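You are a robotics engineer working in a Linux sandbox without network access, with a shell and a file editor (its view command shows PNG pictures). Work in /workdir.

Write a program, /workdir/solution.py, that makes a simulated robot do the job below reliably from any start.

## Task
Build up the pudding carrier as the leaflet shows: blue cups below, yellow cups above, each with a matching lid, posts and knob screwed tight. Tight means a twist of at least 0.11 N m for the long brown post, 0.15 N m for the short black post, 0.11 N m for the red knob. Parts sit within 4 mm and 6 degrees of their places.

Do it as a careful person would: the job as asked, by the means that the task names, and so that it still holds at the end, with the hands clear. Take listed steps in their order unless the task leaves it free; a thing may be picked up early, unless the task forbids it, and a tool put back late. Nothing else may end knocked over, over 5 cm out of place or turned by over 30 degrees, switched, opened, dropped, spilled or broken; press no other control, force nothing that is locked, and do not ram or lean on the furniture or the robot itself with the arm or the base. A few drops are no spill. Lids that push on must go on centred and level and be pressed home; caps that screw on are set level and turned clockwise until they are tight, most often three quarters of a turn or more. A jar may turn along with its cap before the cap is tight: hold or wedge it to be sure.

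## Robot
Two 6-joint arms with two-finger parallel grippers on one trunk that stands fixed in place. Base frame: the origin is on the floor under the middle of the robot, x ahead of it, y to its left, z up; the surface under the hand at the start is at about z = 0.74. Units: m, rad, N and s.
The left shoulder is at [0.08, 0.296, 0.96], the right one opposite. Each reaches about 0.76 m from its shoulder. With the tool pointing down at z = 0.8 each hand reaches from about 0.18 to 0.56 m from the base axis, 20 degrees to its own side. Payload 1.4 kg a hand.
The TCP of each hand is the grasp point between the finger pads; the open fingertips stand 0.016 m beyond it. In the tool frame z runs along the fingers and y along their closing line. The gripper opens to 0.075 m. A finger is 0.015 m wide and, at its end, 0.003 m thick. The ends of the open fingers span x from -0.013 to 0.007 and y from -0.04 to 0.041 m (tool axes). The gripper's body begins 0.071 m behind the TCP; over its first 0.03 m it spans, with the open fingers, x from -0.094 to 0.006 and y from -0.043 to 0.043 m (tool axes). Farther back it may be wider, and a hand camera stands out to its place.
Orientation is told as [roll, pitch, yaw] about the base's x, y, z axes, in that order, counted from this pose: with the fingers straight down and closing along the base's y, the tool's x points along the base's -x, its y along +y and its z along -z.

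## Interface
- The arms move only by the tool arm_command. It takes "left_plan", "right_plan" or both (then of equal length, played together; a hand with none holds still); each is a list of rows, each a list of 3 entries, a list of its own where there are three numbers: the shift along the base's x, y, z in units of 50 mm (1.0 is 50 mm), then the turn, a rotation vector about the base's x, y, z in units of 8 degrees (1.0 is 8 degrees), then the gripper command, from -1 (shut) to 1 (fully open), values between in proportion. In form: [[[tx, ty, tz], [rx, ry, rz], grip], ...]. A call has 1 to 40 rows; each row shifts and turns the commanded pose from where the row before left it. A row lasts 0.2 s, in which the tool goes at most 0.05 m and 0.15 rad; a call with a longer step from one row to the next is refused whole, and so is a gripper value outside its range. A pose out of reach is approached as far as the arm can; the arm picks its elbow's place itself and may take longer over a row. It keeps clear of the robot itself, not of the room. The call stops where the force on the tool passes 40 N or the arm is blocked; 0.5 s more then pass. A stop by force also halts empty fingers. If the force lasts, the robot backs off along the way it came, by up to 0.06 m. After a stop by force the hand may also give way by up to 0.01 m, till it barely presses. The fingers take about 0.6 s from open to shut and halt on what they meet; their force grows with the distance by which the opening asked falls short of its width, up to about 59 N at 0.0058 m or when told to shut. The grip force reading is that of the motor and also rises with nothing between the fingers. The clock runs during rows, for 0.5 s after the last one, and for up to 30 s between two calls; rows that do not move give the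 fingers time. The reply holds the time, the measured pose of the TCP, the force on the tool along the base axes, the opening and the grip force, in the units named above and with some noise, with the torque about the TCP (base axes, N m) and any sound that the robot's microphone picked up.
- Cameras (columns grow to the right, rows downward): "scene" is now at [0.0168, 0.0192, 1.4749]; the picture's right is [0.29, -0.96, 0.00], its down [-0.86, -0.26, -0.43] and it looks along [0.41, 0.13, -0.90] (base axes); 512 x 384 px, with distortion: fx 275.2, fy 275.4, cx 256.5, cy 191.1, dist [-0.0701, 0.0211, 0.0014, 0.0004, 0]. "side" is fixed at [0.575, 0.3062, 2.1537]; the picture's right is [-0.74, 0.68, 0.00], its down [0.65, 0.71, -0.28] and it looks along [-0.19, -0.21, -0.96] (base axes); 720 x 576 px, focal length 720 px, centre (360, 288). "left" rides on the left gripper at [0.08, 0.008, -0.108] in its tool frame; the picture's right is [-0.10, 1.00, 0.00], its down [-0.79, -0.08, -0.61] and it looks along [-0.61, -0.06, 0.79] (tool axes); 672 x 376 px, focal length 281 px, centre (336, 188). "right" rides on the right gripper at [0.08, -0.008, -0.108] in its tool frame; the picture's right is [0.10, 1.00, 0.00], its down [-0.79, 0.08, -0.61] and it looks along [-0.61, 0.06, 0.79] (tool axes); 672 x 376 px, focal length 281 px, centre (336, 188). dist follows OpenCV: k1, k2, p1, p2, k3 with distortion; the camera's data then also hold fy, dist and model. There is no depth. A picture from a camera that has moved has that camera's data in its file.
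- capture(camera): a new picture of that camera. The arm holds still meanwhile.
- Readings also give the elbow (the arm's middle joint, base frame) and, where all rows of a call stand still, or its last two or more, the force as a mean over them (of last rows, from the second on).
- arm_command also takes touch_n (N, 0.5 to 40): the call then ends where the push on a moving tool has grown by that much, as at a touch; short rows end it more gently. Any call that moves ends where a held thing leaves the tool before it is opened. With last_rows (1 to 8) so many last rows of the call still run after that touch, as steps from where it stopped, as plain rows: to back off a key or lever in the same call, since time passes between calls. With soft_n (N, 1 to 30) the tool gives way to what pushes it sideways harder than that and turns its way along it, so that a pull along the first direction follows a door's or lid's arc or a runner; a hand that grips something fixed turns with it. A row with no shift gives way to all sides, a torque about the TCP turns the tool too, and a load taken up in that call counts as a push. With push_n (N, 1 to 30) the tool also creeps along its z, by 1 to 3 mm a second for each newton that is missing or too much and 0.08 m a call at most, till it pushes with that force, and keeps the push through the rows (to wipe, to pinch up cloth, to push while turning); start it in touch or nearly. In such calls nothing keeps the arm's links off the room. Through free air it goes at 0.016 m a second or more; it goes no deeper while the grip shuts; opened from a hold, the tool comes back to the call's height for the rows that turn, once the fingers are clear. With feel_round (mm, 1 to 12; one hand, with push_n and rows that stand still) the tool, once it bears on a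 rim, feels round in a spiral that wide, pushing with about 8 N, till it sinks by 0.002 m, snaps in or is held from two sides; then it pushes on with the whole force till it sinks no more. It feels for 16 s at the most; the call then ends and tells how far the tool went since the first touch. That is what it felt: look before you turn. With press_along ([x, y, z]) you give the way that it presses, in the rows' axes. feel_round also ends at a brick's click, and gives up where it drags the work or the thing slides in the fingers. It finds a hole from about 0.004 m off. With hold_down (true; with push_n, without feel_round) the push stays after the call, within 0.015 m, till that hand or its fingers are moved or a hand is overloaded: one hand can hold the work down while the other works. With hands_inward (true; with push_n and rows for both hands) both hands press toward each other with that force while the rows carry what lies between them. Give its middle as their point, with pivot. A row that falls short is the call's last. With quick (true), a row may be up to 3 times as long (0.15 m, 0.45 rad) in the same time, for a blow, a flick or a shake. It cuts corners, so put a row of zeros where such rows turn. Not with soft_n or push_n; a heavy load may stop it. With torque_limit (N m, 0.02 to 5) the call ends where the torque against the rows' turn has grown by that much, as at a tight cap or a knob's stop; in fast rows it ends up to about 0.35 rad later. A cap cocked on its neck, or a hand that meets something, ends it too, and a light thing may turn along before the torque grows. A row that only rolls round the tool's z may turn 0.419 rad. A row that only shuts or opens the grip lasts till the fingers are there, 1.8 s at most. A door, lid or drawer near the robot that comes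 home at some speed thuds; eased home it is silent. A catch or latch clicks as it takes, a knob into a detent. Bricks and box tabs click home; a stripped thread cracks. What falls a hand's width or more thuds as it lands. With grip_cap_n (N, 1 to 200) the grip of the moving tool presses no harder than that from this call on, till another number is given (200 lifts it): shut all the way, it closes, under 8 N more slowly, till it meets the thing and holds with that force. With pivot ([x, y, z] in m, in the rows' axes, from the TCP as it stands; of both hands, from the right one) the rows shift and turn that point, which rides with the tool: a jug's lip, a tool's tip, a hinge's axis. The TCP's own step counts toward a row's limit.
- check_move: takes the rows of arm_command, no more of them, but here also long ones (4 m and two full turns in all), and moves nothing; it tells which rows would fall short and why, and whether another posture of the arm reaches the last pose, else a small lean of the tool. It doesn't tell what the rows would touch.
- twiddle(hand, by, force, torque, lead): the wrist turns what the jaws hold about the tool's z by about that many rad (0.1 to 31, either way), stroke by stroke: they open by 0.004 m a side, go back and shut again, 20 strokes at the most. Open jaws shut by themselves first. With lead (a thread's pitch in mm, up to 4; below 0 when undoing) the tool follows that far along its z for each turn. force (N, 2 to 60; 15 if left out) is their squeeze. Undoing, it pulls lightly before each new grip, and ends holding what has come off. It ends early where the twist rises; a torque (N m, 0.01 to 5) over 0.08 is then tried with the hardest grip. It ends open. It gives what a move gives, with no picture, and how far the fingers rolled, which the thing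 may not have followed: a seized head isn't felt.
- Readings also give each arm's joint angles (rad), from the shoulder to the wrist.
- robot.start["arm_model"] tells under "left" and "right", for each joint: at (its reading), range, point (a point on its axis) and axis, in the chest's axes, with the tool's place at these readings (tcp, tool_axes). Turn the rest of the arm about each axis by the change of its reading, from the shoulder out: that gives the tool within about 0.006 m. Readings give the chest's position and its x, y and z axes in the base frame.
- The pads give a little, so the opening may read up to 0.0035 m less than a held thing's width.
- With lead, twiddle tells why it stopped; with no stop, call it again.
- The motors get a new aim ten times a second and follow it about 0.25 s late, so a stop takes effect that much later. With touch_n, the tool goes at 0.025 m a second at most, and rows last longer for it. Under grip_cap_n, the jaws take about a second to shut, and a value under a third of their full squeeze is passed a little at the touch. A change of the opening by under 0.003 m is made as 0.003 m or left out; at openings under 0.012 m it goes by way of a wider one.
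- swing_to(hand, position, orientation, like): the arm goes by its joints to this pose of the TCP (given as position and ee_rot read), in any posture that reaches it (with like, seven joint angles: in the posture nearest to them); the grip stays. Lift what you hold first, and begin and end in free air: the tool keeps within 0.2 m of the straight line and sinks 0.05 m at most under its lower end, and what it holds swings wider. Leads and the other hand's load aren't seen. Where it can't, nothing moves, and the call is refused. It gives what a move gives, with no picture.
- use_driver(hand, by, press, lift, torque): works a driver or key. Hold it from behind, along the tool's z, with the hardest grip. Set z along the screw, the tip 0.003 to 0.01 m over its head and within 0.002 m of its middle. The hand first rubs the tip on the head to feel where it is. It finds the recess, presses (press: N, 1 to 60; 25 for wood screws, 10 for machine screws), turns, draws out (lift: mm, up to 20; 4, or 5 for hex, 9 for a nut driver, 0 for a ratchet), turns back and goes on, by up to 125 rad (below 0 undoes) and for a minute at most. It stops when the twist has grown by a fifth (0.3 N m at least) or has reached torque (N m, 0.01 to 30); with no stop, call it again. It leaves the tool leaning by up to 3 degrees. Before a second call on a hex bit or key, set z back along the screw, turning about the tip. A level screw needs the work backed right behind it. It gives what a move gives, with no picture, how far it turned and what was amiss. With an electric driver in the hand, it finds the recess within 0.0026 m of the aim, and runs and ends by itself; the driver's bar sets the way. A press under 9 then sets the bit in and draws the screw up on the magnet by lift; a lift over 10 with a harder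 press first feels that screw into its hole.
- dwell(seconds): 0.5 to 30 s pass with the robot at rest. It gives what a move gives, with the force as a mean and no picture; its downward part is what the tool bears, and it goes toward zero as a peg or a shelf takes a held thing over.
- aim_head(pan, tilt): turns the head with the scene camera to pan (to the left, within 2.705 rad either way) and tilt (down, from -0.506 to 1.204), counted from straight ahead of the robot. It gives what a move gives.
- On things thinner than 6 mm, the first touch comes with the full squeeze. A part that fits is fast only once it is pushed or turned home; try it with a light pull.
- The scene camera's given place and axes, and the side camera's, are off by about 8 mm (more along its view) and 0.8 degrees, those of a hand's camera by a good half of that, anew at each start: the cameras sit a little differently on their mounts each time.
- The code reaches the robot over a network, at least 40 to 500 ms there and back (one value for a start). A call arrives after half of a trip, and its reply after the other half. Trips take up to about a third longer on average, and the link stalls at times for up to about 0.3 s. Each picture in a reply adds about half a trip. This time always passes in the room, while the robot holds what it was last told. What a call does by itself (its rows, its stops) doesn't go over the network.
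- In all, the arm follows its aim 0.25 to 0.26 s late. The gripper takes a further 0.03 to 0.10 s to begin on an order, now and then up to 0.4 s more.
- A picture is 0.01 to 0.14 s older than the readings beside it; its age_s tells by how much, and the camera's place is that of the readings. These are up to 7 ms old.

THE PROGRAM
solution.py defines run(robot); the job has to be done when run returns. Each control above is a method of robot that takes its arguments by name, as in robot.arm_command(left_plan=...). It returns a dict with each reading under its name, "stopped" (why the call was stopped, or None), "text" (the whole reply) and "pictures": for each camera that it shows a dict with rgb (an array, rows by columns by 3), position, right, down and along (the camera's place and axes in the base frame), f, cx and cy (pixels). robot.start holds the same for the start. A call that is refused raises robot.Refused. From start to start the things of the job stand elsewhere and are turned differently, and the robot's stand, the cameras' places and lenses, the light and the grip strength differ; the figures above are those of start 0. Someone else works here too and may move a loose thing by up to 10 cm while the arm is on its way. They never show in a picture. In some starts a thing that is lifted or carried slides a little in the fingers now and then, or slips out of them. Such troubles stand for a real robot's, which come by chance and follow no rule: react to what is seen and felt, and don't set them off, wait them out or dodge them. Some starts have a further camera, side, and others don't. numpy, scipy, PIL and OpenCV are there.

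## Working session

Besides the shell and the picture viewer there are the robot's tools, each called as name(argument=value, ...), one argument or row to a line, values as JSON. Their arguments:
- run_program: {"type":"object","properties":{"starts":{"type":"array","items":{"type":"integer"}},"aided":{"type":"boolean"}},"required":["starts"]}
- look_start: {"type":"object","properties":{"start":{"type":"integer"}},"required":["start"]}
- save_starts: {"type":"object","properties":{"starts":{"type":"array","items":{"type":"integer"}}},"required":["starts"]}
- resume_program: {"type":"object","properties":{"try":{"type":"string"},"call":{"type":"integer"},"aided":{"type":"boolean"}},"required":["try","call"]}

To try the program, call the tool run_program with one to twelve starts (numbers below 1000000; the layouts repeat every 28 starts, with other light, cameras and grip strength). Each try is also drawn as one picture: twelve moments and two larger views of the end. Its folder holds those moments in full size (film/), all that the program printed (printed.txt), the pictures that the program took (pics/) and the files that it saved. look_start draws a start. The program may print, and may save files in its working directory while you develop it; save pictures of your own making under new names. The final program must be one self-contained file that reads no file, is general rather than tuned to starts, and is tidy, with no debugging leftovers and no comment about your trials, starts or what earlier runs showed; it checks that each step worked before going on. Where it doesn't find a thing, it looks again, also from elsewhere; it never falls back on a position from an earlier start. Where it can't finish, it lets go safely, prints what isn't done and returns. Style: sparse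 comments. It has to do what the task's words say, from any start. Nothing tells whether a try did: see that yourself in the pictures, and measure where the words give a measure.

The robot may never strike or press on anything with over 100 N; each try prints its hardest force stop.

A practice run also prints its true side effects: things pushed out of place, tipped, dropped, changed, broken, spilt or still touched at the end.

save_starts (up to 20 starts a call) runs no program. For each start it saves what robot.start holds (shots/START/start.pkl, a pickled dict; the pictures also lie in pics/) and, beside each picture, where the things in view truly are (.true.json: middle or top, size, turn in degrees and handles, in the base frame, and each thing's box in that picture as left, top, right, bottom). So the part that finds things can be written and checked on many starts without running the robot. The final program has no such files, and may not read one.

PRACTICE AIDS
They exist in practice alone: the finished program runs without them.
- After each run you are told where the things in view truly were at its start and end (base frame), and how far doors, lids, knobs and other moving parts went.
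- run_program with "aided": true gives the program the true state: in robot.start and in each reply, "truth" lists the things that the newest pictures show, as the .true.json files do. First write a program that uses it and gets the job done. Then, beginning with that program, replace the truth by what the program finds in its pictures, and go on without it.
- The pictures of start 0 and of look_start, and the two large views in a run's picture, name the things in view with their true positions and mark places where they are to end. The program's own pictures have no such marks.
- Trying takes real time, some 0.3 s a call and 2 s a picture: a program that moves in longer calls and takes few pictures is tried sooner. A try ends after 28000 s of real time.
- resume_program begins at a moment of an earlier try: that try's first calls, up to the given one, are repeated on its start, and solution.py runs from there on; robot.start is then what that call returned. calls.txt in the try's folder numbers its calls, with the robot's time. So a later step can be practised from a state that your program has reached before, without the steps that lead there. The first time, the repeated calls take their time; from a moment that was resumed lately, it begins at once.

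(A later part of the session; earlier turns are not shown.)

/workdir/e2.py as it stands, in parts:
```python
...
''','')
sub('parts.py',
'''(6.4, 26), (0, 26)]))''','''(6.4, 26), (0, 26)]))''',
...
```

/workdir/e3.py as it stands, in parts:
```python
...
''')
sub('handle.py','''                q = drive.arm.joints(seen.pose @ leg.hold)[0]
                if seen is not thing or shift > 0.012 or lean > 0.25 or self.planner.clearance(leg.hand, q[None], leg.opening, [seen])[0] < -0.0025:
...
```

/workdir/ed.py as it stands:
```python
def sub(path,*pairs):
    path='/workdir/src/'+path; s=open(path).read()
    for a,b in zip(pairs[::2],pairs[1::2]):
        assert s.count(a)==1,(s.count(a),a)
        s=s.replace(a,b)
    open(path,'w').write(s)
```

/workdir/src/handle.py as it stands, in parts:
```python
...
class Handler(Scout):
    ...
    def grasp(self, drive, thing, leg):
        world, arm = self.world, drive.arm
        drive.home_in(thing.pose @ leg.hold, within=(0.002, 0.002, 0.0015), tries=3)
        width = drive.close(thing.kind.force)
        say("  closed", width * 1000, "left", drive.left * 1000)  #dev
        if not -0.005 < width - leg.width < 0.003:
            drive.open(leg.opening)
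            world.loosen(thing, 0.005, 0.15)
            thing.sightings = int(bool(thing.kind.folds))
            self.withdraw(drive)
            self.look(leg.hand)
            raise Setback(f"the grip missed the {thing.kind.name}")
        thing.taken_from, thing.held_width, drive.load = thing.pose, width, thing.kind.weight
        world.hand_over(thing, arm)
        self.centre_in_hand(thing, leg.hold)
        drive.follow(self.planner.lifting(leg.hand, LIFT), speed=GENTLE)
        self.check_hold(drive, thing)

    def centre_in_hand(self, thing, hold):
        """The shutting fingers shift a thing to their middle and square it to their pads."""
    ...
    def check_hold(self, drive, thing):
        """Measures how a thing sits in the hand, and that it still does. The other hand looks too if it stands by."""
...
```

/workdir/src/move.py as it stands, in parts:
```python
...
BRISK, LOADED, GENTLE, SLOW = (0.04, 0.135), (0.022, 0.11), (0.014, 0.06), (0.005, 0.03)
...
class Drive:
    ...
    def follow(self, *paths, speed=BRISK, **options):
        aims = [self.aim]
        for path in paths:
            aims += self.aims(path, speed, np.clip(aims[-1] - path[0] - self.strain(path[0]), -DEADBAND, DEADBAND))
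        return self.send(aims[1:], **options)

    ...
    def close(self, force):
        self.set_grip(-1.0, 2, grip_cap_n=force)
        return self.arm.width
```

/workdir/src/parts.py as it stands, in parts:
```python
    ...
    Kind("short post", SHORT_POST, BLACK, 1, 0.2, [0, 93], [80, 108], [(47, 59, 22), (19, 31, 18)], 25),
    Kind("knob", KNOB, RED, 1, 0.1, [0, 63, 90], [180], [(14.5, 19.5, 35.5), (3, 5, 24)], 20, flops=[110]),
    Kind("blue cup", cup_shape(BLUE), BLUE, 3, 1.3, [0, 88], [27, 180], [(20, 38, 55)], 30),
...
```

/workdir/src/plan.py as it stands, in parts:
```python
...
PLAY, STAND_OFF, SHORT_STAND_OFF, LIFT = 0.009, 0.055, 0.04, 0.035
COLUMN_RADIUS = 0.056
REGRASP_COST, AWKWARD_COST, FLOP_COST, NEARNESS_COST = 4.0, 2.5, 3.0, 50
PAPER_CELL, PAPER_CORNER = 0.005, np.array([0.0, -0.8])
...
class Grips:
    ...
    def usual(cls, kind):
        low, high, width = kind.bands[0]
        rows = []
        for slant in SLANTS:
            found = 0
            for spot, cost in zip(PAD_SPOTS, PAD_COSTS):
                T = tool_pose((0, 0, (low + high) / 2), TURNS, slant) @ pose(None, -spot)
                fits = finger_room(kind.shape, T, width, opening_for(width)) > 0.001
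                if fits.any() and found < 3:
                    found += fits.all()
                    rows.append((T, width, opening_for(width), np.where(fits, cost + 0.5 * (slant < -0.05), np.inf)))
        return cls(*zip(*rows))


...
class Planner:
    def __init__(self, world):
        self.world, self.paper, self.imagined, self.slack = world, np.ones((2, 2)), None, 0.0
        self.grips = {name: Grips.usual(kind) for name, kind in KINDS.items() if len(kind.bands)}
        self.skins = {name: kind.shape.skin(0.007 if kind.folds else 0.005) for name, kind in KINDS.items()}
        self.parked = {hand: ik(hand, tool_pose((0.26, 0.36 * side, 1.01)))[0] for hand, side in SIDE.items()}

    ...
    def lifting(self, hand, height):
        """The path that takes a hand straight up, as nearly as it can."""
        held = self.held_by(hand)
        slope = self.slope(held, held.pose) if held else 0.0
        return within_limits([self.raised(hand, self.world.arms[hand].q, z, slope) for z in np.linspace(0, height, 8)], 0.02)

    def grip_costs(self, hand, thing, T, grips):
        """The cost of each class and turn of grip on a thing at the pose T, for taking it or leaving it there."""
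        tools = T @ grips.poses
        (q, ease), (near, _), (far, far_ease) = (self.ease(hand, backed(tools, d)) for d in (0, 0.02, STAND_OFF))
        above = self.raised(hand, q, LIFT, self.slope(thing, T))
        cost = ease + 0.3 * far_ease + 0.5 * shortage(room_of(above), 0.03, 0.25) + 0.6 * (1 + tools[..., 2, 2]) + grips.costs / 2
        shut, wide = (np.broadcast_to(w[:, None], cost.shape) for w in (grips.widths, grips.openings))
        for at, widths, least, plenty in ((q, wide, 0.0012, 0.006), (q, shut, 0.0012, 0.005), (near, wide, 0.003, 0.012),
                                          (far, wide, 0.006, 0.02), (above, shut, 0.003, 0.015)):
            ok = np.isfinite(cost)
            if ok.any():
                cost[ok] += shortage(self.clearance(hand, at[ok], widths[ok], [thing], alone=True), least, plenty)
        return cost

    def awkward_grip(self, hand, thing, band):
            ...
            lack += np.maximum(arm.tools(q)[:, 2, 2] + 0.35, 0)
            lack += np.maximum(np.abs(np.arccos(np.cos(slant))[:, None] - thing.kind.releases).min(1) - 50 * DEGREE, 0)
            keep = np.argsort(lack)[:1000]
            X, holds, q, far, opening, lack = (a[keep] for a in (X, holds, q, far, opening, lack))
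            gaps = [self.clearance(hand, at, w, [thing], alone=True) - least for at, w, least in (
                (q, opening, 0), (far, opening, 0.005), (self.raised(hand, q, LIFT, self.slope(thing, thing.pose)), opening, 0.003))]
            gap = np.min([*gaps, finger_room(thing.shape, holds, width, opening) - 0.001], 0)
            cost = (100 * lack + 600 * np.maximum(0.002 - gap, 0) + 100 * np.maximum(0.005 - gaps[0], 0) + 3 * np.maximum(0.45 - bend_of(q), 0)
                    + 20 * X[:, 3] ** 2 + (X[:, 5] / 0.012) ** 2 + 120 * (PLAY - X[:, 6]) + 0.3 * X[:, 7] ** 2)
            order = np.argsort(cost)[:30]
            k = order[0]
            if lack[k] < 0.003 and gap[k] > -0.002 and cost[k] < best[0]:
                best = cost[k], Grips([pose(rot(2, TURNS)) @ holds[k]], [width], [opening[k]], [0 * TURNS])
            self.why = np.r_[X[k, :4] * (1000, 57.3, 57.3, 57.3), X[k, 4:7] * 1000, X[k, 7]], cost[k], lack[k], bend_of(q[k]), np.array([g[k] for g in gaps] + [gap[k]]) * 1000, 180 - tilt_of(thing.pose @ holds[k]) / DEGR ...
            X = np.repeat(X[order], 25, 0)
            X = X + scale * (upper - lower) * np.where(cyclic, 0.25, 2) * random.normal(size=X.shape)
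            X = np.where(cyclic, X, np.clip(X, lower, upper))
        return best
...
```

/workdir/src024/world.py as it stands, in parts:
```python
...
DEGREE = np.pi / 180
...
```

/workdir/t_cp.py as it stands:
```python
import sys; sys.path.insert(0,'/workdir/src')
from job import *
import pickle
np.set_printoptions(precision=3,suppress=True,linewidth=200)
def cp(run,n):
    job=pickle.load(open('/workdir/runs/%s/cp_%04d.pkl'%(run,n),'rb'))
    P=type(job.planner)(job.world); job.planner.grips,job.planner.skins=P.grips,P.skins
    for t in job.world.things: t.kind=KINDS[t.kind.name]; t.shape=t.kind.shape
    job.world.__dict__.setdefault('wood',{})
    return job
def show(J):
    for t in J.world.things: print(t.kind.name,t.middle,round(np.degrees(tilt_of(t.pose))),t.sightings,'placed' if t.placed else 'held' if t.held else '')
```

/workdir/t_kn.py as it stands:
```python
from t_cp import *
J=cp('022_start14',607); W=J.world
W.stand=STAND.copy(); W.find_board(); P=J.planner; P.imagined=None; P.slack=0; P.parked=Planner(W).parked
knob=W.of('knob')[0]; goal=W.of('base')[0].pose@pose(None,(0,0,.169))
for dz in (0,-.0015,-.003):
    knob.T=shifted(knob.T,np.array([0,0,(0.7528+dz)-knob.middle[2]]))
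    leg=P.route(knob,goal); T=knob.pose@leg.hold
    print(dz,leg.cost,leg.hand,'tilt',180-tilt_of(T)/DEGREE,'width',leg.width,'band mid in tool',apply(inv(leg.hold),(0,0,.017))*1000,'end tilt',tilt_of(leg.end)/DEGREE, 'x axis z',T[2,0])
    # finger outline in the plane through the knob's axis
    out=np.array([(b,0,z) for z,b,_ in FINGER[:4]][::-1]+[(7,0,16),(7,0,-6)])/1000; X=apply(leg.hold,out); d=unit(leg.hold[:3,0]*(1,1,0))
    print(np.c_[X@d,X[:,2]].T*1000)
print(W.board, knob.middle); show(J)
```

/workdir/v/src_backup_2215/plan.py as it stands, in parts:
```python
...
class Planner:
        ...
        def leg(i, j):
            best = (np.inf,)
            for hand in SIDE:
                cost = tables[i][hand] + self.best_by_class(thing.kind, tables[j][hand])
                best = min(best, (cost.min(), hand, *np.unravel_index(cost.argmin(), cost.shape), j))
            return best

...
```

```bash
cd /workdir && export OMP_NUM_THREADS=1 OPENBLAS_NUM_THREADS=1; python - <<'E'
from ed import sub
sub('parts.py',"flops=[110]","flops=[105]")
sub('plan.py',"if fits.any() and found < 3:","if fits.any() and (found < 3 or abs(slant) > 135 * DEGREE):",
"REGRASP_COST, AWKWARD_COST, FLOP_COST, NEARNESS_COST = 4.0, 2.5, 3.0, 50","REGRASP_COST, AWKWARD_COST, FLOP_COST, FAILURE_COST, NEARNESS_COST = 4.0, 2.5, 2.0, 0.7, 50",
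"self.world, self.paper, self.imagined, self.slack = world, np.ones((2, 2)), None, 0.0","self.world, self.paper, self.imagined, self.slack, self.failures = world, np.ones((2, 2)), None, 0.0, []",
'''    def grip_costs(self, hand, thing, T, grips):''','''    def misgivings(self, tools):
        """The cost of gripping again much as a hand did where it missed or lost a thing."""
        apart = [((tools - T)[..., :3, :] / (0.6, 0.6, 0.6, 0.04)) ** 2 for T in self.failures]
        return FAILURE_COST * sum(np.exp(-squares.sum((-2, -1))) for squares in apart)

    def grip_costs(self, hand, thing, T, grips):''',
"        shut, wide = (np.broadcast_to","        cost += self.misgivings(tools)\n        shut, wide = (np.broadcast_to",
"+ 120 * (PLAY - X[:, 6]) + 0.3 * X[:, 7] ** 2)","+ 120 * (PLAY - X[:, 6]) + 0.3 * X[:, 7] ** 2\n                    + self.misgivings(thing.pose @ holds))")
sub('handle.py','''        width = drive.close(thing.kind.force)
''','''        width = drive.close(thing.kind.force)
        self.planner.failures.append(arm.tool)
''','''        drive.follow(self.planner.lifting(leg.hand, LIFT), speed=GENTLE)
        self.check_hold(drive, thing)
''','''        drive.follow(self.planner.lifting(leg.hand, LIFT), speed=GENTLE)
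        self.check_hold(drive, thing)
        self.planner.failures.pop()
''')
E
sed -i "s/    job.world.__dict__.setdefault('wood',{})/    job.world.__dict__.setdefault('wood',{}); job.planner.__dict__.setdefault('failures',[])/" t_cp.py
sed -i "s/^        return job$/        job.world.__dict__.setdefault('wood',{}); job.planner.__dict__.setdefault('failures',[])\n        return job/" src/dev.py
sed -i 's/^for dz in (0,-.0015,-.003):/for dz in (.0015,0,-.0015,-.003):/; s/^print(W.board, knob.middle); show(J)//; s/'"'"'x axis z'"'"',T\[2,0\])/'"'"'x axis z'"'"',T[2,0],leg.end[:3,3],P.taking_cost(knob))/' t_kn.py; time python t_kn.py
```

```text
0.0015 8.504112738025768 right tilt 29.839043007287387 width 0.0355 band mid in tool [ 1.5  0.  12.5] end tilt 90.0 x axis z 0.49756503587937057 [ 0.327 -0.229  0.772] 0.5551229695026566
[[-30.987 -21.878 -11.123  -3.013   6.513  -4.487]
 [ 13.529  17.507  20.535  22.781  17.281  -1.771]]
0 9.202080260348382 right tilt 29.839043007287387 width 0.0355 band mid in tool [ 1.5  0.  12.5] end tilt 90.0 x axis z 0.49756503587937057 [ 0.327 -0.229  0.772] 1.0165660398606449
[[-30.987 -21.878 -11.123  -3.013   6.513  -4.487]
 [ 13.529  17.507  20.535  22.781  17.281  -1.771]]
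-0.0015 10.242549654960056 right tilt 19.839046826814894 width 0.0355 band mid in tool [ 1.5  0.  12.5] end tilt 105.0 x axis z 0.3393788567090646 [ 0.327 -0.229  0.777] 1.984955959248818
[[-29.914 -21.633 -11.568  -3.971   6.365  -1.159]
 [  8.2    13.7    18.55   22.17   18.408  -2.265]]
-0.003 10.863510035995063 right tilt 34.02877361491497 width 0.0355 band mid in tool [-4.464  0.039 11.447] end tilt 90.0 x axis z 0.5596090238481233 [ 0.327 -0.229  0.772] inf
[[-25.633 -16.257  -5.31    2.942  12.042  -0.319]
 [ 13.319  16.622  18.857  20.506  14.326  -3.874]]
real	0m47.212s
user	0m46.755s
sys	0m0.440s
```

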